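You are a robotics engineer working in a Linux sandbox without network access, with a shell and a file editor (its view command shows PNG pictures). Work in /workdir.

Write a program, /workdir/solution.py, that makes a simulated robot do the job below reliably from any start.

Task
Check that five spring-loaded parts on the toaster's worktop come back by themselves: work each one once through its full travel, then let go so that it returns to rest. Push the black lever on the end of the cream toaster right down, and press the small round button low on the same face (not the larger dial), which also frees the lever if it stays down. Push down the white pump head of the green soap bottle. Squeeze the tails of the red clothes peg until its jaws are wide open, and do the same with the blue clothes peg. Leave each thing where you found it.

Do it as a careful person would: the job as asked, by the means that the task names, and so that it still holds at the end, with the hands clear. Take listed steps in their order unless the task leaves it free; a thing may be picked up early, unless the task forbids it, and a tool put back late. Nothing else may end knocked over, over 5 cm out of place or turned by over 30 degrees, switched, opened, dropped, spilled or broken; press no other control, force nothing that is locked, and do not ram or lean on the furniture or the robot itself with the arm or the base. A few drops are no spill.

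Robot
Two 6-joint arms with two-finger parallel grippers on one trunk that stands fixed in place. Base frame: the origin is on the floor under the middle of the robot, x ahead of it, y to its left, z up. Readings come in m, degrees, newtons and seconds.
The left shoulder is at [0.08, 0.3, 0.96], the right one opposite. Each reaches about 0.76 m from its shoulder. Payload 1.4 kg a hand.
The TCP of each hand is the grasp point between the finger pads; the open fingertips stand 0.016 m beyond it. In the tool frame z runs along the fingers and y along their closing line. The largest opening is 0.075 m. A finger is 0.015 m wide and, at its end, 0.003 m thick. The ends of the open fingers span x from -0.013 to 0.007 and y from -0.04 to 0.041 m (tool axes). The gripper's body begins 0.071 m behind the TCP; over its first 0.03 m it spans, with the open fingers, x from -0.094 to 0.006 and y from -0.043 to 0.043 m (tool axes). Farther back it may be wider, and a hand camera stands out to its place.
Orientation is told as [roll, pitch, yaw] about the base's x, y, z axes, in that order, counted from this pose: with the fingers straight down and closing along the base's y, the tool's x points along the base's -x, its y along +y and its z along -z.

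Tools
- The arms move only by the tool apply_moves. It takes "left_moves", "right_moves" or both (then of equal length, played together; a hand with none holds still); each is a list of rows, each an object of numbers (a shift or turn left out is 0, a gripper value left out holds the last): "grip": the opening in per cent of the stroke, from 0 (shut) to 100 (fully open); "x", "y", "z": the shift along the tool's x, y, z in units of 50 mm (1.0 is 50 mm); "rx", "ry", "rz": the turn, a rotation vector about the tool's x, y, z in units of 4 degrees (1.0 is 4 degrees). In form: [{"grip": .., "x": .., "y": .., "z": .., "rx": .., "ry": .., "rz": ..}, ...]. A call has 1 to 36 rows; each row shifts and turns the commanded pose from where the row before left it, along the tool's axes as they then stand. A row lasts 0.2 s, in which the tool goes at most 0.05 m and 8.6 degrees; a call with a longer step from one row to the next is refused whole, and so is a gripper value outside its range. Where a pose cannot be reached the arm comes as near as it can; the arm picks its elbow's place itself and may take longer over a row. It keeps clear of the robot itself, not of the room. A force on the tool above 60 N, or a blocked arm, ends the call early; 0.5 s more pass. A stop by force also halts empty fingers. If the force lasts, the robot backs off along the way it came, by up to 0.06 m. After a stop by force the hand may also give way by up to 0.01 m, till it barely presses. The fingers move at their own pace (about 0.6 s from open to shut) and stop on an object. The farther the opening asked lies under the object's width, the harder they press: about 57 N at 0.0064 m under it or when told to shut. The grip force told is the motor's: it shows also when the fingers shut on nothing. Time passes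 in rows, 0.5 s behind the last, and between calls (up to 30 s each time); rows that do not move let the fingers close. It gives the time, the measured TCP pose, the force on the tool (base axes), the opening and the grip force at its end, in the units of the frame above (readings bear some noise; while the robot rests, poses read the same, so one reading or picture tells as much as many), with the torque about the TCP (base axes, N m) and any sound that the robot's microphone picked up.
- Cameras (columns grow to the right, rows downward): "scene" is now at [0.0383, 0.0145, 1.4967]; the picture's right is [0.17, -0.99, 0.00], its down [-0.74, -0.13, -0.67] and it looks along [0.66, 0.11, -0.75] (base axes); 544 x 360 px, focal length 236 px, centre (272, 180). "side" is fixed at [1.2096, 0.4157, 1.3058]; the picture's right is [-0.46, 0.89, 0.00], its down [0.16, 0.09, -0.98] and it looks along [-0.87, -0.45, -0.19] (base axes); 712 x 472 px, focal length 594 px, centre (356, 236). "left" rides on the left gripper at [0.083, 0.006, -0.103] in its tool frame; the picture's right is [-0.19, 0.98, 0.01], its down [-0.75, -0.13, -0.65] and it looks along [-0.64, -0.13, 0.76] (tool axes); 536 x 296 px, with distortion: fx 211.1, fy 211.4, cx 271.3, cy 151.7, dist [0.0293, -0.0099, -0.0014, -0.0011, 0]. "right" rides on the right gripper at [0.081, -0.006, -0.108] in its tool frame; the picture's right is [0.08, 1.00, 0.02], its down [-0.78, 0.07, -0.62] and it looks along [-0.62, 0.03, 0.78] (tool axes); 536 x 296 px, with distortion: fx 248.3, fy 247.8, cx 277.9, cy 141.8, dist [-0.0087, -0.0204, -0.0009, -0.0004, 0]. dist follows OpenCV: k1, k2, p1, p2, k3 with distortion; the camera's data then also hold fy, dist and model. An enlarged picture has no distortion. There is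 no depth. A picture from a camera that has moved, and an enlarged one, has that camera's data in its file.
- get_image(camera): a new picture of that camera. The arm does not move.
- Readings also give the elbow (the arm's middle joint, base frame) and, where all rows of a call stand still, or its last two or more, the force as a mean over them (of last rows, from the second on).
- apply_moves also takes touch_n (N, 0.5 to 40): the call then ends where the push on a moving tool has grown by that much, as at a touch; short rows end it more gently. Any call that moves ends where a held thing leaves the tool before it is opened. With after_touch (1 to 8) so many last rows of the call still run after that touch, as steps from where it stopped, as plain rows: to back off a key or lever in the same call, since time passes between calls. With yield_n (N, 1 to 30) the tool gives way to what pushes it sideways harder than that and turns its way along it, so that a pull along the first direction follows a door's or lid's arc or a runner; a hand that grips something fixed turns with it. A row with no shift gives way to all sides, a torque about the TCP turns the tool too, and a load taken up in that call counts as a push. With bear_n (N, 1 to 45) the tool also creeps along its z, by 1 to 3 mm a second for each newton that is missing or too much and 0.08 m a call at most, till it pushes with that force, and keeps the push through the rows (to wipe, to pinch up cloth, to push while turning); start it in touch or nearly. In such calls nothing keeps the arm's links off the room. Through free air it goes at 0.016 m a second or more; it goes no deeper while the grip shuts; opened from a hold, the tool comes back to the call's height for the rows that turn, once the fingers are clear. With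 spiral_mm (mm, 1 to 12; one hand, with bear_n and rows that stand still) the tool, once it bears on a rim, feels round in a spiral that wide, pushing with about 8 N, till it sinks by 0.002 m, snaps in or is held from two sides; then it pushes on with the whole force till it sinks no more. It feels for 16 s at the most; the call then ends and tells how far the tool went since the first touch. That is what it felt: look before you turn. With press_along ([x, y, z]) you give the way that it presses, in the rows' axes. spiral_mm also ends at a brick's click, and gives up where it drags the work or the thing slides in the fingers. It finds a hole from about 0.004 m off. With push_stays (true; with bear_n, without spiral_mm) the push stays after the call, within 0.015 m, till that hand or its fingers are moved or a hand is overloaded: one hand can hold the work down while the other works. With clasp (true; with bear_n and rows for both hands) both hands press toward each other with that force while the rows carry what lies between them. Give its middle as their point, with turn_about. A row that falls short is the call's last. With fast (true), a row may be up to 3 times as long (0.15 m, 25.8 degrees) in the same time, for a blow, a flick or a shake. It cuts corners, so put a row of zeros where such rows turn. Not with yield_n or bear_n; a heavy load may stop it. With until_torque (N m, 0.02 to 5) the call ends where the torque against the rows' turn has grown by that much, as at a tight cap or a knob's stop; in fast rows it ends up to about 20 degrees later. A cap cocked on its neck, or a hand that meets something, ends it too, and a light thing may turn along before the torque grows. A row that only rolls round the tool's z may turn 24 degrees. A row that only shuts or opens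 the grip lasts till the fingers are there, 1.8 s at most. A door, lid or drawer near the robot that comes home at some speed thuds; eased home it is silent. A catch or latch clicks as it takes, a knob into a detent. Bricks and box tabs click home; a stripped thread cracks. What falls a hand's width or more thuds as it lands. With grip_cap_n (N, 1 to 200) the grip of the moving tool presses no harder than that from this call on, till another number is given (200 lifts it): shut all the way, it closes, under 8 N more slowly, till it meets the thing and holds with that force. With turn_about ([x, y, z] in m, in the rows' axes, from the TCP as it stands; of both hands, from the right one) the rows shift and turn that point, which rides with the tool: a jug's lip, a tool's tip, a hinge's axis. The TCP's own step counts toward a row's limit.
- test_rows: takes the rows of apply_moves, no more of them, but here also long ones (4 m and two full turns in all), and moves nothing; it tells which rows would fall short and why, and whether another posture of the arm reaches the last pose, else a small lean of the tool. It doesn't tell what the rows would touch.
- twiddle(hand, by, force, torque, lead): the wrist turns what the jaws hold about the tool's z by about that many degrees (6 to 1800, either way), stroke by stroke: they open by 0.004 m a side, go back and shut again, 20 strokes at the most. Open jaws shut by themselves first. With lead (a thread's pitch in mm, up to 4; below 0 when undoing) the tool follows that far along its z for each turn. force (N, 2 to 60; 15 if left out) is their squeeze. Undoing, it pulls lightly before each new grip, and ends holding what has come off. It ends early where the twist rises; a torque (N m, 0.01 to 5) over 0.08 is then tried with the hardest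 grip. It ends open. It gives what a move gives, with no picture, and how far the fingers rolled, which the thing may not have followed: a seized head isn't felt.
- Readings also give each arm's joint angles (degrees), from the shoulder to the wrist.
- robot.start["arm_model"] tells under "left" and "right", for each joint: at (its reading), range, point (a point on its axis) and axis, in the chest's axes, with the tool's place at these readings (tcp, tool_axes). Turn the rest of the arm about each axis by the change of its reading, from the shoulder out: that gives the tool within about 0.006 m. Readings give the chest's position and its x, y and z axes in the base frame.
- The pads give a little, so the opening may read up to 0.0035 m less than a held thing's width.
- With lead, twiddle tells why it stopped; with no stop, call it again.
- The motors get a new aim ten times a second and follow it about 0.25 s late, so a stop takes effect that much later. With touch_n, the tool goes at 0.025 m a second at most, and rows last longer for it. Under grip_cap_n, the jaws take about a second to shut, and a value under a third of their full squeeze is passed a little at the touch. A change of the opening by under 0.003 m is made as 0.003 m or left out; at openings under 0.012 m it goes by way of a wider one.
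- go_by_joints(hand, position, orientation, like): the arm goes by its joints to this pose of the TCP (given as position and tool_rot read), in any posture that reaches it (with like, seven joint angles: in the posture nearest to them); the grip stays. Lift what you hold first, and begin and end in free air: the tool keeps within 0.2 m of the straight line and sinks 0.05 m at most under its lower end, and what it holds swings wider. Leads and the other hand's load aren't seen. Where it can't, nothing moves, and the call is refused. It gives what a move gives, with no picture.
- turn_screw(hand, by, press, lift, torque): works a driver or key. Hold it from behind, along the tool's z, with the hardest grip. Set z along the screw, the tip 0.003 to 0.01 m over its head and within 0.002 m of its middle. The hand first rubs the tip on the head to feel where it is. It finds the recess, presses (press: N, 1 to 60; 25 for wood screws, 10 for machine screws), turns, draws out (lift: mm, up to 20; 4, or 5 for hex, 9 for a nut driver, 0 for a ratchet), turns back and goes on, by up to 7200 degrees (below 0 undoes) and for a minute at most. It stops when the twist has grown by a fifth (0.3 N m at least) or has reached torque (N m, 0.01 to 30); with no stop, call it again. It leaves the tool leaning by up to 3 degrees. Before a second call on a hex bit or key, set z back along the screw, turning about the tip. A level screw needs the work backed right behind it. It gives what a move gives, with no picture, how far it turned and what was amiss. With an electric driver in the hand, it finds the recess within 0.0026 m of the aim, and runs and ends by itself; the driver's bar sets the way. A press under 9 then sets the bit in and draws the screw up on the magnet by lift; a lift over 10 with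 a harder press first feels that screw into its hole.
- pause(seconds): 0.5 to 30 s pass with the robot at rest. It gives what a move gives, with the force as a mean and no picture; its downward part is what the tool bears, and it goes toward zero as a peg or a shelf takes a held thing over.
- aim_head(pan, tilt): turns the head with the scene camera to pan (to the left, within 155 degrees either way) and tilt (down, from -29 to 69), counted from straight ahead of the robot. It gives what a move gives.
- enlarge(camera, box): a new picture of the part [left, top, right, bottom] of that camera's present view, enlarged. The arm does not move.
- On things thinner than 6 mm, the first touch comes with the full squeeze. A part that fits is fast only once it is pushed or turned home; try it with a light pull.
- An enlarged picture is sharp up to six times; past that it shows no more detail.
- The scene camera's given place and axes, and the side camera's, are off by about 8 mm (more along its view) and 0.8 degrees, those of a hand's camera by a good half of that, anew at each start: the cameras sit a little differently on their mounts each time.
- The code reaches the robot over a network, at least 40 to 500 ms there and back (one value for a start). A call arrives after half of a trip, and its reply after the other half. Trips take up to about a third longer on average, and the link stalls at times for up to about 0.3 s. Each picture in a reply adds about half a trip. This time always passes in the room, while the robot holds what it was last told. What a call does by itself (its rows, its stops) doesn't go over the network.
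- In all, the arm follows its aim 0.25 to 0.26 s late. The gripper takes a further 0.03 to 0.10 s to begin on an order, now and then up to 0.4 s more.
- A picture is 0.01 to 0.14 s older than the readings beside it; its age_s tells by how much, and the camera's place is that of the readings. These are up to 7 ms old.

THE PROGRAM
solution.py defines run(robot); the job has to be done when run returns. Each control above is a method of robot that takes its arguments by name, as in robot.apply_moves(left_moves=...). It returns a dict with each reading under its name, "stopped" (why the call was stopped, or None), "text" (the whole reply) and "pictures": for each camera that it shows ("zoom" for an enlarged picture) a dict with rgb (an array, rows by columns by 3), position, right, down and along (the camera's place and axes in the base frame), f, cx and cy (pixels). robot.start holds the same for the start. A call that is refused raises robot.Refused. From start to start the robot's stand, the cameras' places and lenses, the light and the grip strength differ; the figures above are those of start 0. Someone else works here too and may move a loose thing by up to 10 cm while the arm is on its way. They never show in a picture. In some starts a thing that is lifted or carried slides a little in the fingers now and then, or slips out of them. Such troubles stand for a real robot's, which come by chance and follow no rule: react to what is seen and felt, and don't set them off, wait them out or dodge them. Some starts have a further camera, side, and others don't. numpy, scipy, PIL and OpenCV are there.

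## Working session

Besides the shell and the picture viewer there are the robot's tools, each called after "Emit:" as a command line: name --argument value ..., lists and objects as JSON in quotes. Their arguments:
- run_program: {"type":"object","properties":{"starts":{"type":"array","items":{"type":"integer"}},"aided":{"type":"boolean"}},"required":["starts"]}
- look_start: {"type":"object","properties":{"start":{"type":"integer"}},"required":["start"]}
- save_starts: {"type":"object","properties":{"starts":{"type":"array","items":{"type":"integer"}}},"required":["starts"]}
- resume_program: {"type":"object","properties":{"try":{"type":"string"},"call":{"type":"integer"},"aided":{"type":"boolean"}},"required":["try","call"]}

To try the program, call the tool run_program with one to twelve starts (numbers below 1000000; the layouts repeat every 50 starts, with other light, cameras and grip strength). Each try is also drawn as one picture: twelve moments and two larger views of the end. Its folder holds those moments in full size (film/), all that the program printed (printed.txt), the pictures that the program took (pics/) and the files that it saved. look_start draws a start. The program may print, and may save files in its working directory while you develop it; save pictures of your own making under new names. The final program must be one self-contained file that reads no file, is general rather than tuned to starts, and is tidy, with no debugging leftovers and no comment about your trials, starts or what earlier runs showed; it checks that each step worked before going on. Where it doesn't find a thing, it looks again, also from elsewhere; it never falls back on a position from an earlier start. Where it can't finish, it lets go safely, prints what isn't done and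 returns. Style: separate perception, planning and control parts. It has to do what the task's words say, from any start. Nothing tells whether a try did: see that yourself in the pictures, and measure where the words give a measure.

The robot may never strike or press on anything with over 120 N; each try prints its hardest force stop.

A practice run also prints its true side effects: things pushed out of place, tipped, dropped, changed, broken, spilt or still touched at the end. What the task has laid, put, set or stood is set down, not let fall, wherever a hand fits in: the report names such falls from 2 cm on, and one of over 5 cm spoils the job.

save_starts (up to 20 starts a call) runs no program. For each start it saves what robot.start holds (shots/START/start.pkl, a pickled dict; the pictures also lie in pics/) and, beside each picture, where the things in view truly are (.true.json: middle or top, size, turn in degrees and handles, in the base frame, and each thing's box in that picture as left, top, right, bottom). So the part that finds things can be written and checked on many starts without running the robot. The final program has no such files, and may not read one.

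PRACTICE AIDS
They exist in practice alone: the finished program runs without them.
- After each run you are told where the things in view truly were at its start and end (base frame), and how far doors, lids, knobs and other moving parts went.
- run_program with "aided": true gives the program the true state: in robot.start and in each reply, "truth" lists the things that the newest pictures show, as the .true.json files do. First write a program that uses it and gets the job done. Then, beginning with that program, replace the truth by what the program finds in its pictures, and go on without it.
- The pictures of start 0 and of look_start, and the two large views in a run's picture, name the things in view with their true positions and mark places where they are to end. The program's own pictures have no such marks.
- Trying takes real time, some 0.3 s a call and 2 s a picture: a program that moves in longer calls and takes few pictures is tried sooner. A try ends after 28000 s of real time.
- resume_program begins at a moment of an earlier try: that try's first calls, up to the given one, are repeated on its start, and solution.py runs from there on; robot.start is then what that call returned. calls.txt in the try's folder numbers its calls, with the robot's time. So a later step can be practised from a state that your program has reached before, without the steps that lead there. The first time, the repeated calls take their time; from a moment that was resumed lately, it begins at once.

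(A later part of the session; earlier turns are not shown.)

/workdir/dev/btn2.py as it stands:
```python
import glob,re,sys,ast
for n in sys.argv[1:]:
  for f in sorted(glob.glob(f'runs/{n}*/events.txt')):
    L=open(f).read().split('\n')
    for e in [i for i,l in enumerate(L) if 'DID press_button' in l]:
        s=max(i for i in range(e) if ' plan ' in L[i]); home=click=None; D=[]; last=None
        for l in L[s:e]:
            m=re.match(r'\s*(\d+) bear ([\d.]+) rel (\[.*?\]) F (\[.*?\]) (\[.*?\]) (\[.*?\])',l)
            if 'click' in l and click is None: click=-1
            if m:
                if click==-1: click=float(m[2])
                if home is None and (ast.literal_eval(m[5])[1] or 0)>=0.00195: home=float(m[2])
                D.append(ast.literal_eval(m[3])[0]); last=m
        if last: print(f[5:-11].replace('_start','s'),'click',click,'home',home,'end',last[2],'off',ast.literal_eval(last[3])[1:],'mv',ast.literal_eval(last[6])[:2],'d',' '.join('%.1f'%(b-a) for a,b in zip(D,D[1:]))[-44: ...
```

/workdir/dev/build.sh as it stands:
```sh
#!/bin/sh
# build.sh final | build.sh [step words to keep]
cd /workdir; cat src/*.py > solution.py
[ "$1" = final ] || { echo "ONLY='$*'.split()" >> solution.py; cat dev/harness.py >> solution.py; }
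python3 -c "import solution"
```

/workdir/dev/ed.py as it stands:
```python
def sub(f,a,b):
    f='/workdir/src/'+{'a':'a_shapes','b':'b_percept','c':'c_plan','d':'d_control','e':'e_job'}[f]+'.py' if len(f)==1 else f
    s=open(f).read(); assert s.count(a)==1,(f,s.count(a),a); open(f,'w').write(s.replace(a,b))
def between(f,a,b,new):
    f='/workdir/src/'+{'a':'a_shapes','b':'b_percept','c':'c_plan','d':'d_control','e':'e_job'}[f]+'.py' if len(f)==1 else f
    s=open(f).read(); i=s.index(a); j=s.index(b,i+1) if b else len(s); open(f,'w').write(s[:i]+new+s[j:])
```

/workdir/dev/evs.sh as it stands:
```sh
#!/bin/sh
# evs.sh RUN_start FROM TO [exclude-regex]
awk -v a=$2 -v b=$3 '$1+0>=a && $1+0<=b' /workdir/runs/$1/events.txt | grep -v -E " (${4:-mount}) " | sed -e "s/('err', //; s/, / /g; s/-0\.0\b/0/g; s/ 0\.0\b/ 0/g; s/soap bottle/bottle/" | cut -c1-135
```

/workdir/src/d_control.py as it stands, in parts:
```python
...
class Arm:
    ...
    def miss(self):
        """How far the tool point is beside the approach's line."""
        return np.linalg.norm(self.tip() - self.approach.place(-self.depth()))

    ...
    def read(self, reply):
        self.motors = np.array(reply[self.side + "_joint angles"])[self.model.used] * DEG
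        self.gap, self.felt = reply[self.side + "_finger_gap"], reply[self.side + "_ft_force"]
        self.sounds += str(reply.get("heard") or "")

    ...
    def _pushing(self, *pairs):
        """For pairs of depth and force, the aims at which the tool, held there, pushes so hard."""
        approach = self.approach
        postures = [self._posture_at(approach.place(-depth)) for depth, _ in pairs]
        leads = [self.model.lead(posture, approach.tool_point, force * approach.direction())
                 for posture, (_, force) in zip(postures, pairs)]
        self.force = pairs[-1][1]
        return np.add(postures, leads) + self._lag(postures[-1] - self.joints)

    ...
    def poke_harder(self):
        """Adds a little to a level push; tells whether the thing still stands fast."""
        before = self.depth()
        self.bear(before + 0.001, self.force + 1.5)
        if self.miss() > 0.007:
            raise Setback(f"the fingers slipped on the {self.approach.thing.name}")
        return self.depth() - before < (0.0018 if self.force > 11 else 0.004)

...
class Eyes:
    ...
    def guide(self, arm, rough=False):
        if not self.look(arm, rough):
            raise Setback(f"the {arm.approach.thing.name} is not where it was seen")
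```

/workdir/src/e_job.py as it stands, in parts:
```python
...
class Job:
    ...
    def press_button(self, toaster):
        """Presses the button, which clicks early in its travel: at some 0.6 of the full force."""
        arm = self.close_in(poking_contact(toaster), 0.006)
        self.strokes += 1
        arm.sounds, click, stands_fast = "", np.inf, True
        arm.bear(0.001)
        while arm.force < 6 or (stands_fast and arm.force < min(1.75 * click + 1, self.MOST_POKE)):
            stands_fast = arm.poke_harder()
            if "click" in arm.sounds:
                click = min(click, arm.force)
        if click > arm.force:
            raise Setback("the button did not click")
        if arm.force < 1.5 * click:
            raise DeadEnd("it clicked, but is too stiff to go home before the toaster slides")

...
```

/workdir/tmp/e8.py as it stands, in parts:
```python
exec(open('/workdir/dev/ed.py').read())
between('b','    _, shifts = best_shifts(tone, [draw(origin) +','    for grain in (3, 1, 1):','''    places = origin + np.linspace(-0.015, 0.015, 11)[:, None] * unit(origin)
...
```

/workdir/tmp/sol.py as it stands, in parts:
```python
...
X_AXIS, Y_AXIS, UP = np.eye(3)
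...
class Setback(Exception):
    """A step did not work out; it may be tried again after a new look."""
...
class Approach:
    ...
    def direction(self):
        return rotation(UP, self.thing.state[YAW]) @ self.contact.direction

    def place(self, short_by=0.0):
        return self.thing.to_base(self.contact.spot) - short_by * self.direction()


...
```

Emit:
run_program --starts '[0,13,16,17,18,19,51,53]' --aided true

```text
start 0: the program ran to its end; ended at 365 s after 211 calls; force stops 1, the hardest at 66 N; side effects: none; picture: runs/043_start0/film.png
truly, at the start (base frame, m): toaster lever middle [0.712, -0.245, 1.036], slid to -0.0 (shut 0.0, open 0.076); toaster cancel button middle [0.664, -0.146, 0.948], slid to -0.0 (shut 0.0, open 0.002); washing-up liquid pump head middle [0.675, 0.133, 1.074], slid to -0.0 (shut 0.0, open 0.016); seventh clothes peg jaw middle [0.559, -0.022, 0.915], turned to -0.0 degrees (shut 0.0, open 16.0); ninth clothes peg jaw middle [0.537, -0.092, 0.915], turned to -0.0 degrees (shut 0.0, open 16.0); toaster browning dial middle [0.617, -0.184, 0.948], turned to 100.0 degrees (shut 0.0, open 250.0); clothes peg middle [0.544, -0.088, 0.915], turned 39.0 degrees; washing-up liquid pump middle [0.68, 0.15, 0.978], turned -18.0 degrees; clothes peg middle [0.568, -0.02, 0.915], turned 20.0 degrees; toaster middle [0.732, -0.269, 1.005], turned -138.0 degrees
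truly, at the end (base frame, m): toaster lever middle [0.712, -0.245, 1.036], slid to -0.0 (shut 0.0, open 0.076); toaster cancel button middle [0.664, -0.146, 0.948], slid to -0.0 (shut 0.0, open 0.002); washing-up liquid pump head middle [0.675, 0.132, 1.074], slid to -0.0 (shut 0.0, open 0.016); seventh clothes peg jaw middle [0.553, -0.023, 0.915], turned to -0.0 degrees (shut 0.0, open 16.0); ninth clothes peg jaw middle [0.538, -0.094, 0.915], turned to -0.0 degrees (shut 0.0, open 16.0); toaster browning dial middle [0.617, -0.184, 0.948], turned to 100.0 degrees (shut 0.0, open 250.0); clothes peg middle [0.546, -0.088, 0.915], turned 41.0 degrees; washing-up liquid pump middle [0.68, 0.149, 0.978], turned -18.0 degrees; toaster middle [0.732, -0.269, 1.005], turned -138.0 degrees; clothes peg middle [0.562, -0.021, 0.915], turned 20.0 degrees
truly, parts that move: toaster lever slides from 0 (shut) to 76 (open) mm: -0 at the start, -0 to 75.5 on the way, -0 at the end; toaster cancel button slides from 0 (shut) to 2 (open) mm: -0 at the start, -0 to 2 on the way, -0 at the end; washing-up liquid pump head slides from 0 (shut) to 16 (open) mm: -0 at the start, -0 to 16 on the way, -0 at the end; seventh clothes peg jaw turns from 0 (shut) to 16 (open) degrees: -0 at the start, -0 to 16 on the way, -0 at the end; ninth clothes peg jaw turns from 0 (shut) to 16 (open) degrees: -0 at the start, -0 to 16 on the way, -0 at the end; toaster browning dial turns from 0 (shut) to 250 (open) degrees: 100 at the start, 100 to 100 on the way, 100 at the end; hood isolator switch turns from 0 (shut) to 50 (open) degrees: 0 at the start, 0 to 0 on the way, 0 at the end; kettle switch turns from 0 (shut) to 14 (open) degrees: 0 at the start, 0 to 0 on the way, 0 at the end

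start 13: the program ran to its end; ended at 296 s after 176 calls; force stops 0; side effects: none; picture: runs/043_start13/film.png
truly, at the start (base frame, m): toaster lever middle [0.639, -0.238, 1.036], slid to -0.0 (shut 0.0, open 0.076); toaster cancel button middle [0.588, -0.14, 0.948], slid to -0.0 (shut 0.0, open 0.002); washing-up liquid pump head middle [0.579, 0.068, 1.074], slid to -0.0 (shut 0.0, open 0.016); seventh clothes peg jaw middle [0.587, -0.01, 0.915], turned to -0.0 degrees (shut 0.0, open 16.0); ninth clothes peg jaw middle [0.412, -0.142, 0.915], turned to -0.0 degrees (shut 0.0, open 16.0); clothes peg middle [0.412, -0.133, 0.915], turned 91.0 degrees; toaster browning dial middle [0.542, -0.179, 0.948], turned to 100.0 degrees (shut 0.0, open 250.0); washing-up liquid pump middle [0.584, 0.085, 0.978], turned -18.0 degrees; clothes peg middle [0.596, -0.01, 0.915], turned 7.0 degrees; toaster middle [0.66, -0.26, 1.005], turned -137.0 degrees; saucepan middle [0.759, 0.18, 0.959], turned -115.0 degrees; saucepan lid middle [0.795, 0.255, 1.025], turned -115.0 degrees
truly, at the end (base frame, m): toaster lever middle [0.639, -0.238, 1.036], slid to -0.0 (shut 0.0, open 0.076); toaster cancel button middle [0.588, -0.14, 0.948], slid to -0.0 (shut 0.0, open 0.002); washing-up liquid pump head middle [0.579, 0.068, 1.074], slid to -0.0 (shut 0.0, open 0.016); seventh clothes peg jaw middle [0.58, -0.012, 0.915], turned to -0.0 degrees (shut 0.0, open 16.0); ninth clothes peg jaw middle [0.411, -0.148, 0.915], turned to -0.0 degrees (shut 0.0, open 16.0); clothes peg middle [0.412, -0.139, 0.915], turned 91.0 degrees; toaster browning dial middle [0.542, -0.179, 0.948], turned to 100.0 degrees (shut 0.0, open 250.0); toaster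 middle [0.66, -0.26, 1.005], turned -137.0 degrees; washing-up liquid pump middle [0.584, 0.085, 0.978], turned -18.0 degrees; hood isolator switch middle [0.681, -0.486, 1.206], turned to 0.0 degrees (shut 0.0, open 50.0); fridge isolator switch middle [0.71, -0.458, 1.206], turned to 0.0 degrees (shut 0.0, open 50.0); oven isolator switch middle [0.739, -0.431, 1.206], turned to 0.0 degrees (shut 0.0, open 50.0); dishwasher isolator switch middle [0.768, -0.403, 1.206], turned to 0.0 degrees (shut 0.0, open 50.0); clothes peg middle [0.588, -0.01, 0.915], turned 21.0 degrees
truly, parts that move: toaster lever slides from 0 (shut) to 76 (open) mm: -0 at the start, -0 to 76 on the way, -0 at the end; toaster cancel button slides from 0 (shut) to 2 (open) mm: -0 at the start, -0 to 2 on the way, -0 at the end; washing-up liquid pump head slides from 0 (shut) to 16 (open) mm: -0 at the start, -0 to 16 on the way, -0 at the end; seventh clothes peg jaw turns from 0 (shut) to 16 (open) degrees: -0 at the start, -0 to 16 on the way, -0 at the end; ninth clothes peg jaw turns from 0 (shut) to 16 (open) degrees: -0 at the start, -0 to 16 on the way, -0 at the end; toaster browning dial turns from 0 (shut) to 250 (open) degrees: 100 at the start, 100 to 100 on the way, 100 at the end; hood isolator switch turns from 0 (shut) to 50 (open) degrees: 0 at the start, 0 to 0 on the way, 0 at the end; fridge isolator switch turns from 0 (shut) to 50 (open) degrees: 0 at the start, 0 to 0 on the way, 0 at the end

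start 16: the program ran to its end; ended at 304 s after 194 calls; force stops 0; side effects: none; picture: runs/043_start16/film.png
truly, at the start (base frame, m): toaster lever middle [0.672, -0.247, 1.036], slid to -0.0 (shut 0.0, open 0.076); washing-up liquid pump head middle [0.612, 0.141, 1.074], slid to -0.0 (shut 0.0, open 0.016); seventh clothes peg jaw middle [0.53, -0.008, 0.914], turned to -0.0 degrees (shut 0.0, open 16.0); ninth clothes peg jaw middle [0.403, -0.131, 0.914], turned to -0.0 degrees (shut 0.0, open 16.0); clothes peg middle [0.411, -0.129, 0.914], turned 20.0 degrees; washing-up liquid pump middle [0.617, 0.158, 0.977], turned -16.0 degrees; toaster browning dial middle [0.575, -0.188, 0.948], turned to 100.0 degrees (shut 0.0, open 250.0); clothes peg middle [0.538, -0.009, 0.914], turned -2.0 degrees; saucepan middle [0.755, 0.175, 0.959], turned -119.0 degrees; toaster middle [0.694, -0.269, 1.005], turned -136.0 degrees; saucepan lid middle [0.795, 0.248, 1.025], turned -119.0 degrees
truly, at the end (base frame, m): toaster lever middle [0.672, -0.247, 1.036], slid to -0.0 (shut 0.0, open 0.076); toaster cancel button middle [0.621, -0.149, 0.948], slid to -0.0 (shut 0.0, open 0.002); washing-up liquid pump head middle [0.612, 0.141, 1.074], slid to -0.0 (shut 0.0, open 0.016); seventh clothes peg jaw middle [0.53, -0.015, 0.914], turned to -0.0 degrees (shut 0.0, open 16.0); ninth clothes peg jaw middle [0.403, -0.131, 0.914], turned to -0.0 degrees (shut 0.0, open 16.0); clothes peg middle [0.411, -0.129, 0.914], turned 20.0 degrees; toaster browning dial middle [0.575, -0.188, 0.948], turned to 100.0 degrees (shut 0.0, open 250.0); washing-up liquid pump middle [0.617, 0.158, 0.977], turned -16.0 degrees; toaster middle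 [0.694, -0.269, 1.005], turned -136.0 degrees; clothes peg middle [0.538, -0.017, 0.914], turned -13.0 degrees; hood isolator switch middle [0.715, -0.495, 1.206], turned to 0.0 degrees (shut 0.0, open 50.0); fridge isolator switch middle [0.744, -0.467, 1.206], turned to 0.0 degrees (shut 0.0, open 50.0)
truly, parts that move: toaster lever slides from 0 (shut) to 76 (open) mm: -0 at the start, -0 to 76 on the way, -0 at the end; washing-up liquid pump head slides from 0 (shut) to 16 (open) mm: -0 at the start, -0 to 16 on the way, -0 at the end; seventh clothes peg jaw turns from 0 (shut) to 16 (open) degrees: -0 at the start, -0 to 16 on the way, -0 at the end; ninth clothes peg jaw turns from 0 (shut) to 16 (open) degrees: -0 at the start, -0 to 16 on the way, -0 at the end; toaster browning dial turns from 0 (shut) to 250 (open) degrees: 100 at the start, 100 to 100 on the way, 100 at the end; hood isolator switch turns from 0 (shut) to 50 (open) degrees: 0 at the start, 0 to 0 on the way, 0 at the end; fridge isolator switch turns from 0 (shut) to 50 (open) degrees: 0 at the start, 0 to 0 on the way, 0 at the end; toaster cancel button slides from 0 (shut) to 2 (open) mm: -0 at the start, -0 to 2 on the way, -0 at the end

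start 17: the program ran to its end; ended at 224 s after 167 calls; force stops 0; side effects: none; picture: runs/043_start17/film.png
truly, at the start (base frame, m): toaster lever middle [0.599, -0.249, 1.037], slid to -0.0 (shut 0.0, open 0.076); washing-up liquid pump head middle [0.518, 0.103, 1.075], slid to -0.0 (shut 0.0, open 0.016); seventh clothes peg jaw middle [0.439, 0.032, 0.917], turned to -0.0 degrees (shut 0.0, open 16.0); ninth clothes peg jaw middle [0.435, -0.124, 0.917], turned to -0.0 degrees (shut 0.0, open 16.0); washing-up liquid pump middle [0.536, 0.101, 0.979], turned -96.0 degrees; toaster browning dial middle [0.506, -0.184, 0.949], turned to 100.0 degrees (shut 0.0, open 250.0); clothes peg middle [0.448, 0.029, 0.917], turned -12.0 degrees; clothes peg middle [0.444, -0.128, 0.917], turned -20.0 degrees; toaster middle [0.619, -0.272, 1.006], turned -140.0 degrees; saucepan middle [0.765, 0.178, 0.96], turned -178.0 degrees
truly, at the end (base frame, m): toaster lever middle [0.599, -0.249, 1.037], slid to -0.0 (shut 0.0, open 0.076); toaster cancel button middle [0.555, -0.148, 0.949], slid to -0.0 (shut 0.0, open 0.002); washing-up liquid pump head middle [0.518, 0.103, 1.075], slid to -0.0 (shut 0.0, open 0.016); seventh clothes peg jaw middle [0.44, 0.031, 0.917], turned to -0.0 degrees (shut 0.0, open 16.0); ninth clothes peg jaw middle [0.439, -0.127, 0.917], turned to -0.0 degrees (shut 0.0, open 16.0); toaster browning dial middle [0.506, -0.184, 0.949], turned to 100.0 degrees (shut 0.0, open 250.0); clothes peg middle [0.448, -0.131, 0.917], turned -19.0 degrees; toaster middle [0.619, -0.272, 1.006], turned -140.0 degrees; washing-up liquid pump middle [0.536, 0.101, 0.979], turned -96.0 degrees; hood isolator switch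 middle [0.626, -0.499, 1.207], turned to 0.0 degrees (shut 0.0, open 50.0); fridge isolator switch middle [0.657, -0.473, 1.207], turned to 0.0 degrees (shut 0.0, open 50.0); clothes peg middle [0.449, 0.028, 0.917], turned -12.0 degrees; oven isolator switch middle [0.687, -0.448, 1.207], turned to 0.0 degrees (shut 0.0, open 50.0); dishwasher isolator switch middle [0.718, -0.422, 1.207], turned to 0.0 degrees (shut 0.0, open 50.0)
truly, parts that move: toaster lever slides from 0 (shut) to 76 (open) mm: -0 at the start, -0 to 76 on the way, -0 at the end; washing-up liquid pump head slides from 0 (shut) to 16 (open) mm: -0 at the start, -0 to 16 on the way, -0 at the end; seventh clothes peg jaw turns from 0 (shut) to 16 (open) degrees: -0 at the start, -0 to 16 on the way, -0 at the end; ninth clothes peg jaw turns from 0 (shut) to 16 (open) degrees: -0 at the start, -0 to 16 on the way, -0 at the end; toaster browning dial turns from 0 (shut) to 250 (open) degrees: 100 at the start, 100 to 100 on the way, 100 at the end; toaster cancel button slides from 0 (shut) to 2 (open) mm: -0 at the start, -0 to 2 on the way, -0 at the end; hood isolator switch turns from 0 (shut) to 50 (open) degrees: 0 at the start, 0 to 0 on the way, 0 at the end; fridge isolator switch turns from 0 (shut) to 50 (open) degrees: 0 at the start, 0 to 0 on the way, 0 at the end

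start 18: the program ran to its end; ended at 337 s after 190 calls; force stops 0; side effects: none; picture: runs/043_start18/film.png
truly, at the start (base frame, m): toaster lever middle [0.649, -0.234, 1.046], slid to -0.0 (shut 0.0, open 0.076); toaster cancel button middle [0.607, -0.132, 0.958], slid to -0.0 (shut 0.0, open 0.002); washing-up liquid pump head middle [0.607, 0.153, 1.084], slid to -0.0 (shut 0.0, open 0.016); seventh clothes peg jaw middle [0.503, 0.034, 0.925], turned to -0.0 degrees (shut 0.0, open 16.0); ninth clothes peg jaw middle [0.469, -0.051, 0.925], turned to -0.0 degrees (shut 0.0, open 16.0); washing-up liquid pump middle [0.62, 0.165, 0.987], turned -48.0 degrees; clothes peg middle [0.506, 0.042, 0.925], turned 73.0 degrees; toaster browning dial middle [0.558, -0.166, 0.958], turned to 100.0 degrees (shut 0.0, open 250.0); clothes peg middle [0.477, -0.047, 0.925], turned 36.0 degrees; toaster middle [0.669, -0.258, 1.015], turned -142.0 degrees; baking cupboard right door middle [0.451, 0.052, 0.519], turned to 0.0 degrees (shut 0.0, open 100.0)
truly, at the end (base frame, m): toaster lever middle [0.649, -0.234, 1.046], slid to -0.0 (shut 0.0, open 0.076); toaster cancel button middle [0.607, -0.132, 0.958], slid to -0.0 (shut 0.0, open 0.002); washing-up liquid pump head middle [0.607, 0.153, 1.084], slid to -0.0 (shut 0.0, open 0.016); seventh clothes peg jaw middle [0.503, 0.034, 0.925], turned to -0.0 degrees (shut 0.0, open 16.0); ninth clothes peg jaw middle [0.472, -0.05, 0.925], turned to -0.0 degrees (shut 0.0, open 16.0); toaster browning dial middle [0.558, -0.166, 0.958], turned to 100.0 degrees (shut 0.0, open 250.0); washing-up liquid pump middle [0.621, 0.165, 0.987], turned -49.0 degrees; toaster middle [0.669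, -0.258, 1.015], turned -142.0 degrees; clothes peg middle [0.48, -0.046, 0.925], turned 37.0 degrees; clothes peg middle [0.506, 0.042, 0.925], turned 74.0 degrees; hood isolator switch middle [0.669, -0.485, 1.216], turned to 0.0 degrees (shut 0.0, open 50.0); fridge isolator switch middle [0.701, -0.46, 1.216], turned to 0.0 degrees (shut 0.0, open 50.0); oven isolator switch middle [0.732, -0.435, 1.216], turned to 0.0 degrees (shut 0.0, open 50.0); dishwasher isolator switch middle [0.763, -0.41, 1.216], turned to 0.0 degrees (shut 0.0, open 50.0)
truly, parts that move: toaster lever slides from 0 (shut) to 76 (open) mm: -0 at the start, -0 to 76 on the way, -0 at the end; toaster cancel button slides from 0 (shut) to 2 (open) mm: -0 at the start, -0 to 2 on the way, -0 at the end; washing-up liquid pump head slides from 0 (shut) to 16 (open) mm: -0 at the start, -0 to 16 on the way, -0 at the end; seventh clothes peg jaw turns from 0 (shut) to 16 (open) degrees: -0 at the start, -0 to 16 on the way, -0 at the end; ninth clothes peg jaw turns from 0 (shut) to 16 (open) degrees: -0 at the start, -0 to 16 on the way, -0 at the end; toaster browning dial turns from 0 (shut) to 250 (open) degrees: 100 at the start, 100 to 100 on the way, 100 at the end; baking cupboard right door turns from 0 (shut) to 100 (open) degrees: 0 at the start, 0 to 0 on the way, 0 at the end; fridge isolator switch turns from 0 (shut) to 50 (open) degrees: 0 at the start, 0 to 0 on the way, 0 at the end

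start 19: the program ran to its end; ended at 239 s after 162 calls; force stops 0; side effects: none; picture: runs/043_start19/film.png
truly, at the start (base frame, m): toaster lever middle [0.648, -0.18, 1.034], slid to -0.0 (shut 0.0, open 0.076); toaster cancel button middle [0.598, -0.082, 0.946], slid to -0.0 (shut 0.0, open 0.002); washing-up liquid pump head middle [0.543, 0.157, 1.072], slid to -0.0 (shut 0.0, open 0.016); seventh clothes peg jaw middle [0.575, 0.06, 0.913], turned to -0.0 degrees (shut 0.0, open 16.0); ninth clothes peg jaw middle [0.471, -0.026, 0.913], turned to -0.0 degrees (shut 0.0, open 16.0); washing-up liquid pump middle [0.561, 0.16, 0.975], turned -80.0 degrees; toaster browning dial middle [0.551, -0.12, 0.946], turned to 100.0 degrees (shut 0.0, open 250.0); clothes peg middle [0.47, -0.017, 0.913], turned 102.0 degrees; clothes peg middle [0.576, 0.069, 0.913], turned 89.0 degrees; toaster middle [0.669, -0.202, 1.003], turned -137.0 degrees; baking cupboard right door middle [0.427, 0.09, 0.507], turned to 0.0 degrees (shut 0.0, open 100.0); saucepan middle [0.773, 0.257, 0.957], turned -168.0 degrees
truly, at the end (base frame, m): toaster lever middle [0.648, -0.18, 1.034], slid to -0.0 (shut 0.0, open 0.076); toaster cancel button middle [0.598, -0.082, 0.946], slid to -0.0 (shut 0.0, open 0.002); washing-up liquid pump head middle [0.543, 0.157, 1.072], slid to -0.0 (shut 0.0, open 0.016); seventh clothes peg jaw middle [0.577, 0.058, 0.913], turned to -0.0 degrees (shut 0.0, open 16.0); ninth clothes peg jaw middle [0.47, -0.024, 0.913], turned to -0.0 degrees (shut 0.0, open 16.0); washing-up liquid pump middle [0.561, 0.16, 0.975], turned -81.0 degrees; toaster browning dial middle [0.551, -0.12, 0.946], turned to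 100.0 degrees (shut 0.0, open 250.0); toaster middle [0.669, -0.202, 1.003], turned -137.0 degrees; clothes peg middle [0.469, -0.016, 0.913], turned 103.0 degrees; clothes peg middle [0.578, 0.067, 0.913], turned 91.0 degrees
truly, parts that move: toaster lever slides from 0 (shut) to 76 (open) mm: -0 at the start, -0 to 76 on the way, -0 at the end; toaster cancel button slides from 0 (shut) to 2 (open) mm: -0 at the start, -0 to 2 on the way, -0 at the end; washing-up liquid pump head slides from 0 (shut) to 16 (open) mm: -0 at the start, -0 to 16 on the way, -0 at the end; seventh clothes peg jaw turns from 0 (shut) to 16 (open) degrees: -0 at the start, -0 to 16 on the way, -0 at the end; ninth clothes peg jaw turns from 0 (shut) to 16 (open) degrees: -0 at the start, -0 to 16 on the way, -0 at the end; toaster browning dial turns from 0 (shut) to 250 (open) degrees: 100 at the start, 100 to 100 on the way, 100 at the end; baking cupboard right door turns from 0 (shut) to 100 (open) degrees: 0 at the start, 0 to 0 on the way, 0 at the end; hood isolator switch turns from 0 (shut) to 50 (open) degrees: 0 at the start, 0 to 0 on the way, 0 at the end

start 51: the program ran to its end; ended at 263 s after 183 calls; force stops 0; side effects: none; picture: runs/043_start51/film.png
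truly, at the start (base frame, m): toaster lever middle [0.713, -0.237, 1.033], slid to -0.0 (shut 0.0, open 0.076); toaster cancel button middle [0.67, -0.136, 0.945], slid to -0.0 (shut 0.0, open 0.002); washing-up liquid pump head middle [0.627, 0.12, 1.071], slid to -0.0 (shut 0.0, open 0.016); seventh clothes peg jaw middle [0.584, 0.077, 0.912], turned to -0.0 degrees (shut 0.0, open 16.0); ninth clothes peg jaw middle [0.493, -0.099, 0.912], turned to -0.0 degrees (shut 0.0, open 16.0); clothes peg middle [0.501, -0.095, 0.912], turned 33.0 degrees; toaster browning dial middle [0.621, -0.17, 0.945], turned to 100.0 degrees (shut 0.0, open 250.0); clothes peg middle [0.594, 0.078, 0.912], turned 11.0 degrees; washing-up liquid pump middle [0.642, 0.131, 0.974], turned -53.0 degrees; toaster middle [0.732, -0.261, 1.002], turned -141.0 degrees
truly, at the end (base frame, m): toaster lever middle [0.713, -0.237, 1.033], slid to -0.0 (shut 0.0, open 0.076); toaster cancel button middle [0.67, -0.136, 0.945], slid to -0.0 (shut 0.0, open 0.002); washing-up liquid pump head middle [0.627, 0.12, 1.071], slid to -0.0 (shut 0.0, open 0.016); seventh clothes peg jaw middle [0.569, 0.08, 0.912], turned to -0.0 degrees (shut 0.0, open 16.0); ninth clothes peg jaw middle [0.493, -0.099, 0.912], turned to -0.0 degrees (shut 0.0, open 16.0); clothes peg middle [0.502, -0.095, 0.912], turned 33.0 degrees; toaster browning dial middle [0.621, -0.17, 0.945], turned to 100.0 degrees (shut 0.0, open 250.0); washing-up liquid pump middle [0.642, 0.131, 0.974], turned -53.0 degrees; clothes peg middle [0.577, 0.084, 0.912], turned 27.0 degrees; toaster middle [0.732, -0.261, 1.002], turned -141.0 degrees; hood isolator switch middle [0.735, -0.488, 1.203], turned to 0.0 degrees (shut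 0.0, open 50.0)
truly, parts that move: toaster lever slides from 0 (shut) to 76 (open) mm: -0 at the start, -0 to 76 on the way, -0 at the end; toaster cancel button slides from 0 (shut) to 2 (open) mm: -0 at the start, -0 to 2 on the way, -0 at the end; washing-up liquid pump head slides from 0 (shut) to 16 (open) mm: -0 at the start, -0 to 16 on the way, -0 at the end; seventh clothes peg jaw turns from 0 (shut) to 16 (open) degrees: -0 at the start, -0 to 16 on the way, -0 at the end; ninth clothes peg jaw turns from 0 (shut) to 16 (open) degrees: -0 at the start, -0 to 16 on the way, -0 at the end; toaster browning dial turns from 0 (shut) to 250 (open) degrees: 100 at the start, 100 to 100 on the way, 100 at the end; hood isolator switch turns from 0 (shut) to 50 (open) degrees: 0 at the start, 0 to 0 on the way, 0 at the end; dishwasher isolator switch turns from 0 (shut) to 50 (open) degrees: 0 at the start, 0 to 0 on the way, 0 at the end

start 53: the program ran to its end; ended at 300 s after 189 calls; force stops 0; side effects: none; picture: runs/043_start53/film.png
truly, at the start (base frame, m): toaster lever middle [0.611, -0.262, 1.041], slid to -0.0 (shut 0.0, open 0.076); toaster cancel button middle [0.565, -0.162, 0.953], slid to -0.0 (shut 0.0, open 0.002); washing-up liquid pump head middle [0.533, 0.039, 1.079], slid to -0.0 (shut 0.0, open 0.016); seventh clothes peg jaw middle [0.447, 0.02, 0.92], turned to -0.0 degrees (shut 0.0, open 16.0); ninth clothes peg jaw middle [0.431, -0.15, 0.92], turned to -0.0 degrees (shut 0.0, open 16.0); toaster browning dial middle [0.517, -0.198, 0.953], turned to 100.0 degrees (shut 0.0, open 250.0); clothes peg middle [0.436, -0.143, 0.92], turned 60.0 degrees; clothes peg middle [0.455, 0.017,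 0.92], turned -11.0 degrees; toaster middle [0.631, -0.286, 1.01], turned -140.0 degrees; washing-up liquid pump middle [0.549, 0.048, 0.982], turned -61.0 degrees; saucepan middle [0.758, 0.255, 0.964], turned -158.0 degrees; hood isolator switch middle [0.64, -0.512, 1.211], turned to 0.0 degrees (shut 0.0, open 50.0); fridge isolator switch middle [0.671, -0.486, 1.211], turned to 0.0 degrees (shut 0.0, open 50.0)
truly, at the end (base frame, m): toaster lever middle [0.611, -0.262, 1.041], slid to -0.0 (shut 0.0, open 0.076); toaster cancel button middle [0.565, -0.162, 0.953], slid to -0.0 (shut 0.0, open 0.002); washing-up liquid pump head middle [0.533, 0.04, 1.079], slid to -0.0 (shut 0.0, open 0.016); seventh clothes peg jaw middle [0.444, 0.021, 0.92], turned to -0.0 degrees (shut 0.0, open 16.0); ninth clothes peg jaw middle [0.431, -0.153, 0.92], turned to -0.0 degrees (shut 0.0, open 16.0); toaster browning dial middle [0.517, -0.198, 0.953], turned to 100.0 degrees (shut 0.0, open 250.0); clothes peg middle [0.436, -0.146, 0.92], turned 60.0 degrees; toaster middle [0.631, -0.285, 1.01], turned -140.0 degrees; hood isolator switch middle [0.64, -0.512, 1.211], turned to 0.0 degrees (shut 0.0, open 50.0); washing-up liquid pump middle [0.549, 0.048, 0.982], turned -61.0 degrees; fridge isolator switch middle [0.671, -0.486, 1.211], turned to 0.0 degrees (shut 0.0, open 50.0); clothes peg middle [0.452, 0.019, 0.92], turned -11.0 degrees; oven isolator switch middle [0.701, -0.46, 1.211], turned to 0.0 degrees (shut 0.0, open 50.0)
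truly, parts that move: toaster lever slides from 0 (shut) to 76 (open) mm: -0 at the start, -0 to 76 on the way, -0 at the end; toaster cancel button slides from 0 (shut) to 2 (open) mm: -0 at the start, -0 to 2 on the way, -0 at the end; washing-up liquid pump head slides from 0 (shut) to 16 (open) mm: -0 at the start, -0 to 16 on the way, -0 at the end; seventh clothes peg jaw turns from 0 (shut) to 16 (open) degrees: -0 at the start, -0 to 16 on the way, -0 at the end; ninth clothes peg jaw turns from 0 (shut) to 16 (open) degrees: -0 at the start, -0 to 16 on the way, -0 at the end; toaster browning dial turns from 0 (shut) to 250 (open) degrees: 100 at the start, 100 to 100 on the way, 100 at the end; hood isolator switch turns from 0 (shut) to 50 (open) degrees: 0 at the start, 0 to 0 on the way, 0 at the end; fridge isolator switch turns from 0 (shut) to 50 (open) degrees: 0 at the start, 0 to 0 on the way, 0 at the end
```

```bash
cd /workdir; cp -r src src_v8; grep -E "PRINT|STOP None|Error" runs/043_*/events.txt | grep -v "All five" | cut -c6-220; python3 dev/btn2.py 043; sh dev/evs.sh 043_start0 40 60 | grep -E "bear|PRINT|HEARD" | cut -c1-170
```

```text
043_start0/events.txt: 42 HEARD/STOP None stopped in row 3 (right hand): the force on the tool passed its limit at 66 N (the readings are from after the stop); the commanded pose is now the measured one
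043_start0/events.txt: 43 PRINT toaster lever: a move ended early: stopped in row 3 (right hand): the force on the tool passed its limit at 66 N (the readings are from after the stop); the commanded pose is now the 
043_start0/events.txt:113 PRINT second hand: the soap bottle is not where it was seen
043s0 click 1.5 home 3.0 end 6.0 off [-0.3, 0.8] mv [0, 0] d 1.3 1.8 1.2 0.5
043s13 click 3.0 home 3.0 end 7.5 off [-0.6, -0.2] mv [0, 0] d 0.9 1.9 0.0 0.9 0.9
043s16 click 1.5 home 3.0 end 6.0 off [0.9, 0.2] mv [0, 0] d 1.0 1.7 0.0 1.2
043s17 click 4.5 home 9.0 end 9.0 off [-1.7, -0.1] mv [0, 0] d 1.0 0.2 1.5 0.7 1.6 0.1
043s18 click 1.5 home 1.5 end 6.0 off [-3.0, -5.6] mv [0, 0] d 1.7 1.0 0.8 0.5
043s19 click 1.5 home 1.5 end 6.0 off [0.4, -0.9] mv [0, 0] d 2.0 1.7 0.1 1.0
043s51 click 3.0 home 4.5 end 7.5 off [0.3, -1.6] mv [0, 0] d 0.4 2.0 1.0 0.7 1.2
043s53 click 4.5 home 6.0 end 9.0 off [0.1, 1.8] mv [0, 1] d 1.1 0.9 1.1 1.4 0.9 0.0
 40 bear 26.6 rel [-0.4 0.3 -54.5] F [1.7 1.1 25.6] [0.0533 0 0 0 0] [0 0 0 0]
 41 bear 26.6 rel [-0.4 0.7 -57.6] F [-0.9 0.9 25.8] [0.0557 0 0 0 0] [0 0 0 0]
 42 HEARD/STOP None stopped in row 3 (right hand): the force on the tool passed its limit at 66 N (the readings are from after the stop
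 43 bear 29.3 rel [-1.6 -0.6 -60.3] F [-1.4 -1.1 -0.7] [0.0754 0 0 0 0] [0 0 0 0]
 43 PRINT toaster lever: a move ended early: stopped in row 3 (right hand): the force on the tool passed its limit at 66 N (the reading
 60 bear 0 rel [0.2 -1.5 -74.0] F [1.1 0.5 1.7] [0.0754 0 0 0 0] [0 0 0 0]
```

```bash
cd /workdir && sed -i 's/1.75 \* click + 1,/1.75 * click + 2,/' src/e_job.py; for r in 043_start18 035_start9; do n=$(grep -m1 "DID press_button" runs/$r/events.txt | awk '{print $1}'); sh dev/evs.sh $r $((n-14)) $((n+1)) | grep -E "bear|PRINT|HEARD|look|plan|go" | cut -c1-170 | tail -13; echo $n; done
```

```text
 58 go right miss [-1.3 -0.6 0.6] rel [-22.3 -1.4 0.6]
 59 look toaster [0.99] [-10.4 -2.0 8.9 -0.4 0 0.6]) off [-0.5 -0.6 -0.3 2.7 -0.9 -0.8] rel [-19.0 -1.7 0.8] trav 0.076
 60 go right miss [-1.0 -1.0 -3.1] rel [-5.8 -1.4 -3.1]
 61 look toaster [0.94] [-10.3 -2.4 8.6 -0.3 0 0.6]) off [-0.5 -0.6 -0.3 3.0 -1.1 -0.7] rel [-6.3 -1.2 -3.7] trav 0.076
 62 go right miss [-0.3 0.8 0.2] rel [-7.0 -0.1 -0.9]
 63 look toaster [0.96] [-10.6 -1.8 8.6 -0.2 0 0.6]) off [-0.5 -0.6 -0.2 3.1 -1.1 -0.7] rel [-6.1 -0.5 -1.2] trav 0.076
 64 bear 0 rel [1.4 -0.3 0.4] F [1.2 1.7 0] [0.0754 0.0003 0 0 0] [0 0 0 0]
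 65 HEARD/STOP pop click None
 65 bear 1.5 rel [3.1 -0.4 -0.6] F [-1.2 1.3 0.2] [0 0.002 0 0 0] [0 0 0 0]
 66 bear 3.0 rel [4.1 -0.4 -0.2] F [-2.4 2.4 -0.3] [0 0.002 0 0 0] [0 0 0 0]
 67 bear 4.5 rel [4.9 0.4 0.1] F [-2.5 3.1 -0.8] [0 0.002 0 0 0] [0 0 0 0]
 68 bear 6.0 rel [5.4 -3.0 -5.6] F [-4.9 4.1 -0.9] [0 0.002 0 0 0] [0 0 0 0]
 69 bear stroke right 0 rel [-8.7 0.6 0.3] F [-4.4 -6.7 -0.5] [0 0 0 0 0] [0 0 0 0]
68
 56 plan toaster 1.8 [-20 70 -75] tipover -65 askew -24
 59 look toaster [1.0] [-3.1 -0.3 6.7 -0.6 0 0.6]) off [0.6 -0.2 0.4 -0.5 1.6 0.4] rel [-83.2 -47.7 18.3] trav 0.076
 60 go right miss [0.6 0.4 0.1] rel [-21.8 0.7 0.1]
 61 look toaster [0.96] [-3.4 1.0 5.5 -0.5 0 0.6]) off [0.6 -0.3 0.3 -0.2 1.3 0.6] rel [-20.3 -0.2 1.7] trav 0.076
 62 go right miss [0.3 0.6 1.0] rel [-6.2 0.7 1.0]
 63 look toaster [0.95] [-3.2 1.2 5.3 -0.6 0 0.6]) off [0.6 -0.4 0.3 -0.2 1.2 0.6] rel [-6.3 0.5 1.4] trav 0.076
 64 HEARD/STOP pop None
 64 bear 0 rel [-0.4 1.8 0.3] F [-6.1 -4.6 -0.5] [0 0.0005 0 0 0] [-1 0 0 0]
 65 HEARD/STOP click None
 65 bear 1.5 rel [1.3 -2.8 -6.3] F [2.6 5.2 -0.1] [0 0.0005 0 0 0] [-1 0 0 0]
 66 bear 3.0 rel [3.1 -3.8 -6.1] F [-7.7 -2.0 -1.8] [0 0.002 0 0 0] [0 0 0 0]
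 66 PRINT toaster button: the fingers slipped off the button
 67 bear 0.3 rel [0.5 1.7 0.2] F [-3.8 -1.6 -0.9] [0 0.0012 0 0 0] [0 0 0 0]
66
```

```bash
cd /workdir && cat > tmp/e.py <<'EOF'
exec(open('dev/ed.py').read())
sub('d','''        if self.miss() > 0.007:
            raise Setback(f"the fingers slipped on the {self.approach.thing.name}")
''','')
sub('d','approach.tool_point, force * approach.direction())\n                 for','approach.tool_point, approach.push(force))\n                 for')
sub('c','''    def place(self, short_by=0.0):''','''    def push(self, force):
        """The force as a vector. A hard level push also bears down, lest the thing slide away."""
        downward = 0.6 * max(force - 8, 0) if self.contact.direction[2] == 0 else 0
        return force * self.direction() - downward * UP

    def place(self, short_by=0.0):''')
sub('e','''            stands_fast = arm.poke_harder()
''','''            stands_fast = arm.poke_harder()
            if arm.miss() > 0.005:      # play in the joints can make it seem so
                self.eyes.guide(arm)
            if arm.miss() > 0.007:
                raise Setback("the fingers slipped off the button")
''')
EOF
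python3 tmp/e.py; sh dev/build.sh button
```

```text
(no output)
```

Emit:
run_program --starts '[3,12]' --aided true

```text
start 3: the program ran to its end; ended at 169 s after 110 calls; force stops 0; side effects: toaster was pushed out of place; picture: runs/044_start3/film.png
truly, at the start (base frame, m): toaster lever middle [0.611, -0.262, 1.041], slid to -0.0 (shut 0.0, open 0.076); washing-up liquid pump head middle [0.533, 0.039, 1.079], slid to -0.0 (shut 0.0, open 0.016); seventh clothes peg jaw middle [0.447, 0.02, 0.92], turned to -0.0 degrees (shut 0.0, open 16.0); ninth clothes peg jaw middle [0.431, -0.15, 0.92], turned to -0.0 degrees (shut 0.0, open 16.0); toaster browning dial middle [0.517, -0.198, 0.953], turned to 100.0 degrees (shut 0.0, open 250.0); clothes peg middle [0.436, -0.143, 0.92], turned 60.0 degrees; clothes peg middle [0.455, 0.017, 0.92], turned -11.0 degrees; toaster middle [0.631, -0.286, 1.01], turned -140.0 degrees; washing-up liquid pump middle [0.549, 0.048, 0.982], turned -61.0 degrees; saucepan middle [0.758, 0.255, 0.964], turned -158.0 degrees; hood isolator switch middle [0.64, -0.512, 1.211], turned to 0.0 degrees (shut 0.0, open 50.0); fridge isolator switch middle [0.671, -0.486, 1.211], turned to 0.0 degrees (shut 0.0, open 50.0)
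truly, at the end (base frame, m): toaster lever middle [0.649, -0.305, 1.041], slid to -0.0 (shut 0.0, open 0.076); toaster cancel button middle [0.609, -0.202, 0.953], slid to -0.0 (shut 0.0, open 0.002); washing-up liquid pump head middle [0.533, 0.039, 1.079], slid to -0.0 (shut 0.0, open 0.016); seventh clothes peg jaw middle [0.447, 0.02, 0.92], turned to -0.0 degrees (shut 0.0, open 16.0); ninth clothes peg jaw middle [0.431, -0.15, 0.92], turned to -0.0 degrees (shut 0.0, open 16.0); toaster browning dial middle [0.559, -0.236, 0.953], turned to 100.0 degrees (shut 0.0, open 250.0); clothes peg middle [0.436, -0.143, 0.92], turned 60.0 degrees; toaster middle [0.667, -0.329, 1.01], turned -143.0 degrees; hood isolator switch middle [0.64, -0.512, 1.211], turned to 0.0 degrees (shut 0.0, open 50.0); washing-up liquid pump middle [0.549, 0.048, 0.982], turned -61.0 degrees; fridge isolator switch middle [0.671, -0.486, 1.211], turned to 0.0 degrees (shut 0.0, open 50.0); clothes peg middle [0.455, 0.017, 0.92], turned -11.0 degrees; oven isolator switch middle [0.701, -0.46, 1.211], turned to 0.0 degrees (shut 0.0, open 50.0); dishwasher isolator switch middle [0.732, -0.434, 1.211], turned to 0.0 degrees (shut 0.0, open 50.0)
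truly, parts that move: toaster lever slides from 0 (shut) to 76 (open) mm: -0 at the start, -0 to -0 on the way, -0 at the end; washing-up liquid pump head slides from 0 (shut) to 16 (open) mm: -0 at the start, -0 to -0 on the way, -0 at the end; seventh clothes peg jaw turns from 0 (shut) to 16 (open) degrees: -0 at the start, -0 to -0 on the way, -0 at the end; ninth clothes peg jaw turns from 0 (shut) to 16 (open) degrees: -0 at the start, -0 to -0 on the way, -0 at the end; toaster browning dial turns from 0 (shut) to 250 (open) degrees: 100 at the start, 100 to 100 on the way, 100 at the end; hood isolator switch turns from 0 (shut) to 50 (open) degrees: 0 at the start, 0 to 0 on the way, 0 at the end; fridge isolator switch turns from 0 (shut) to 50 (open) degrees: 0 at the start, 0 to 0 on the way, 0 at the end; oven isolator switch turns from 0 (shut) to 50 (open) degrees: 0 at the start, 0 to 0 on the way, 0 at the end

start 12: the program ran to its end; ended at 175 s after 115 calls; force stops 0; side effects: none; picture: runs/044_start12/film.png
truly, at the start (base frame, m): toaster lever middle [0.658, -0.139, 1.045], slid to -0.0 (shut 0.0, open 0.076); washing-up liquid pump head middle [0.578, 0.164, 1.083], slid to -0.0 (shut 0.0, open 0.016); seventh clothes peg jaw middle [0.476, 0.11, 0.924], turned to -0.0 degrees (shut 0.0, open 16.0); ninth clothes peg jaw middle [0.426, -0.059, 0.924], turned to -0.0 degrees (shut 0.0, open 16.0); clothes peg middle [0.484, 0.112, 0.924], turned 18.0 degrees; washing-up liquid pump middle [0.592, 0.174, 0.986], turned -55.0 degrees; clothes peg middle [0.424, -0.051, 0.924], turned 106.0 degrees; toaster browning dial middle [0.556, -0.09, 0.957], turned to 100.0 degrees (shut 0.0, open 250.0); toaster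 middle [0.682, -0.16, 1.014], turned -131.0 degrees; saucepan middle [0.756, 0.319, 0.968], turned -106.0 degrees; saucepan lid middle [0.779, 0.399, 1.034], turned -106.0 degrees; baking cupboard right door middle [0.411, 0.106, 0.518], turned to 0.0 degrees (shut 0.0, open 100.0)
truly, at the end (base frame, m): toaster lever middle [0.662, -0.142, 1.045], slid to -0.0 (shut 0.0, open 0.076); toaster cancel button middle [0.603, -0.049, 0.957], slid to -0.0 (shut 0.0, open 0.002); washing-up liquid pump head middle [0.578, 0.164, 1.083], slid to -0.0 (shut 0.0, open 0.016); seventh clothes peg jaw middle [0.476, 0.11, 0.924], turned to -0.0 degrees (shut 0.0, open 16.0); ninth clothes peg jaw middle [0.426, -0.059, 0.924], turned to -0.0 degrees (shut 0.0, open 16.0); clothes peg middle [0.484, 0.112, 0.924], turned 18.0 degrees; washing-up liquid pump middle [0.592, 0.174, 0.986], turned -55.0 degrees; clothes peg middle [0.424, -0.051, 0.924], turned 106.0 degrees; toaster browning dial middle [0.56, -0.091, 0.957], turned to 100.0 degrees (shut 0.0, open 250.0); toaster middle [0.685, -0.163, 1.014], turned -132.0 degrees; saucepan lid middle [0.779, 0.399, 1.034], turned -106.0 degrees; saucepan middle [0.756, 0.319, 0.968], turned -106.0 degrees
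truly, parts that move: toaster lever slides from 0 (shut) to 76 (open) mm: -0 at the start, -0 to -0 on the way, -0 at the end; washing-up liquid pump head slides from 0 (shut) to 16 (open) mm: -0 at the start, -0 to -0 on the way, -0 at the end; seventh clothes peg jaw turns from 0 (shut) to 16 (open) degrees: -0 at the start, -0 to -0 on the way, -0 at the end; ninth clothes peg jaw turns from 0 (shut) to 16 (open) degrees: -0 at the start, -0 to -0 on the way, -0 at the end; toaster browning dial turns from 0 (shut) to 250 (open) degrees: 100 at the start, 100 to 100 on the way, 100 at the end; baking cupboard right door turns from 0 (shut) to 100 (open) degrees: 0 at the start, 0 to 0 on the way, 0 at the end; fridge isolator switch turns from 0 (shut) to 50 (open) degrees: 0 at the start, 0 to 0 on the way, 0 at the end; toaster cancel button slides from 0 (shut) to 2 (open) mm: -0 at the start, -0 to 2 on the way, -0 at the end
```

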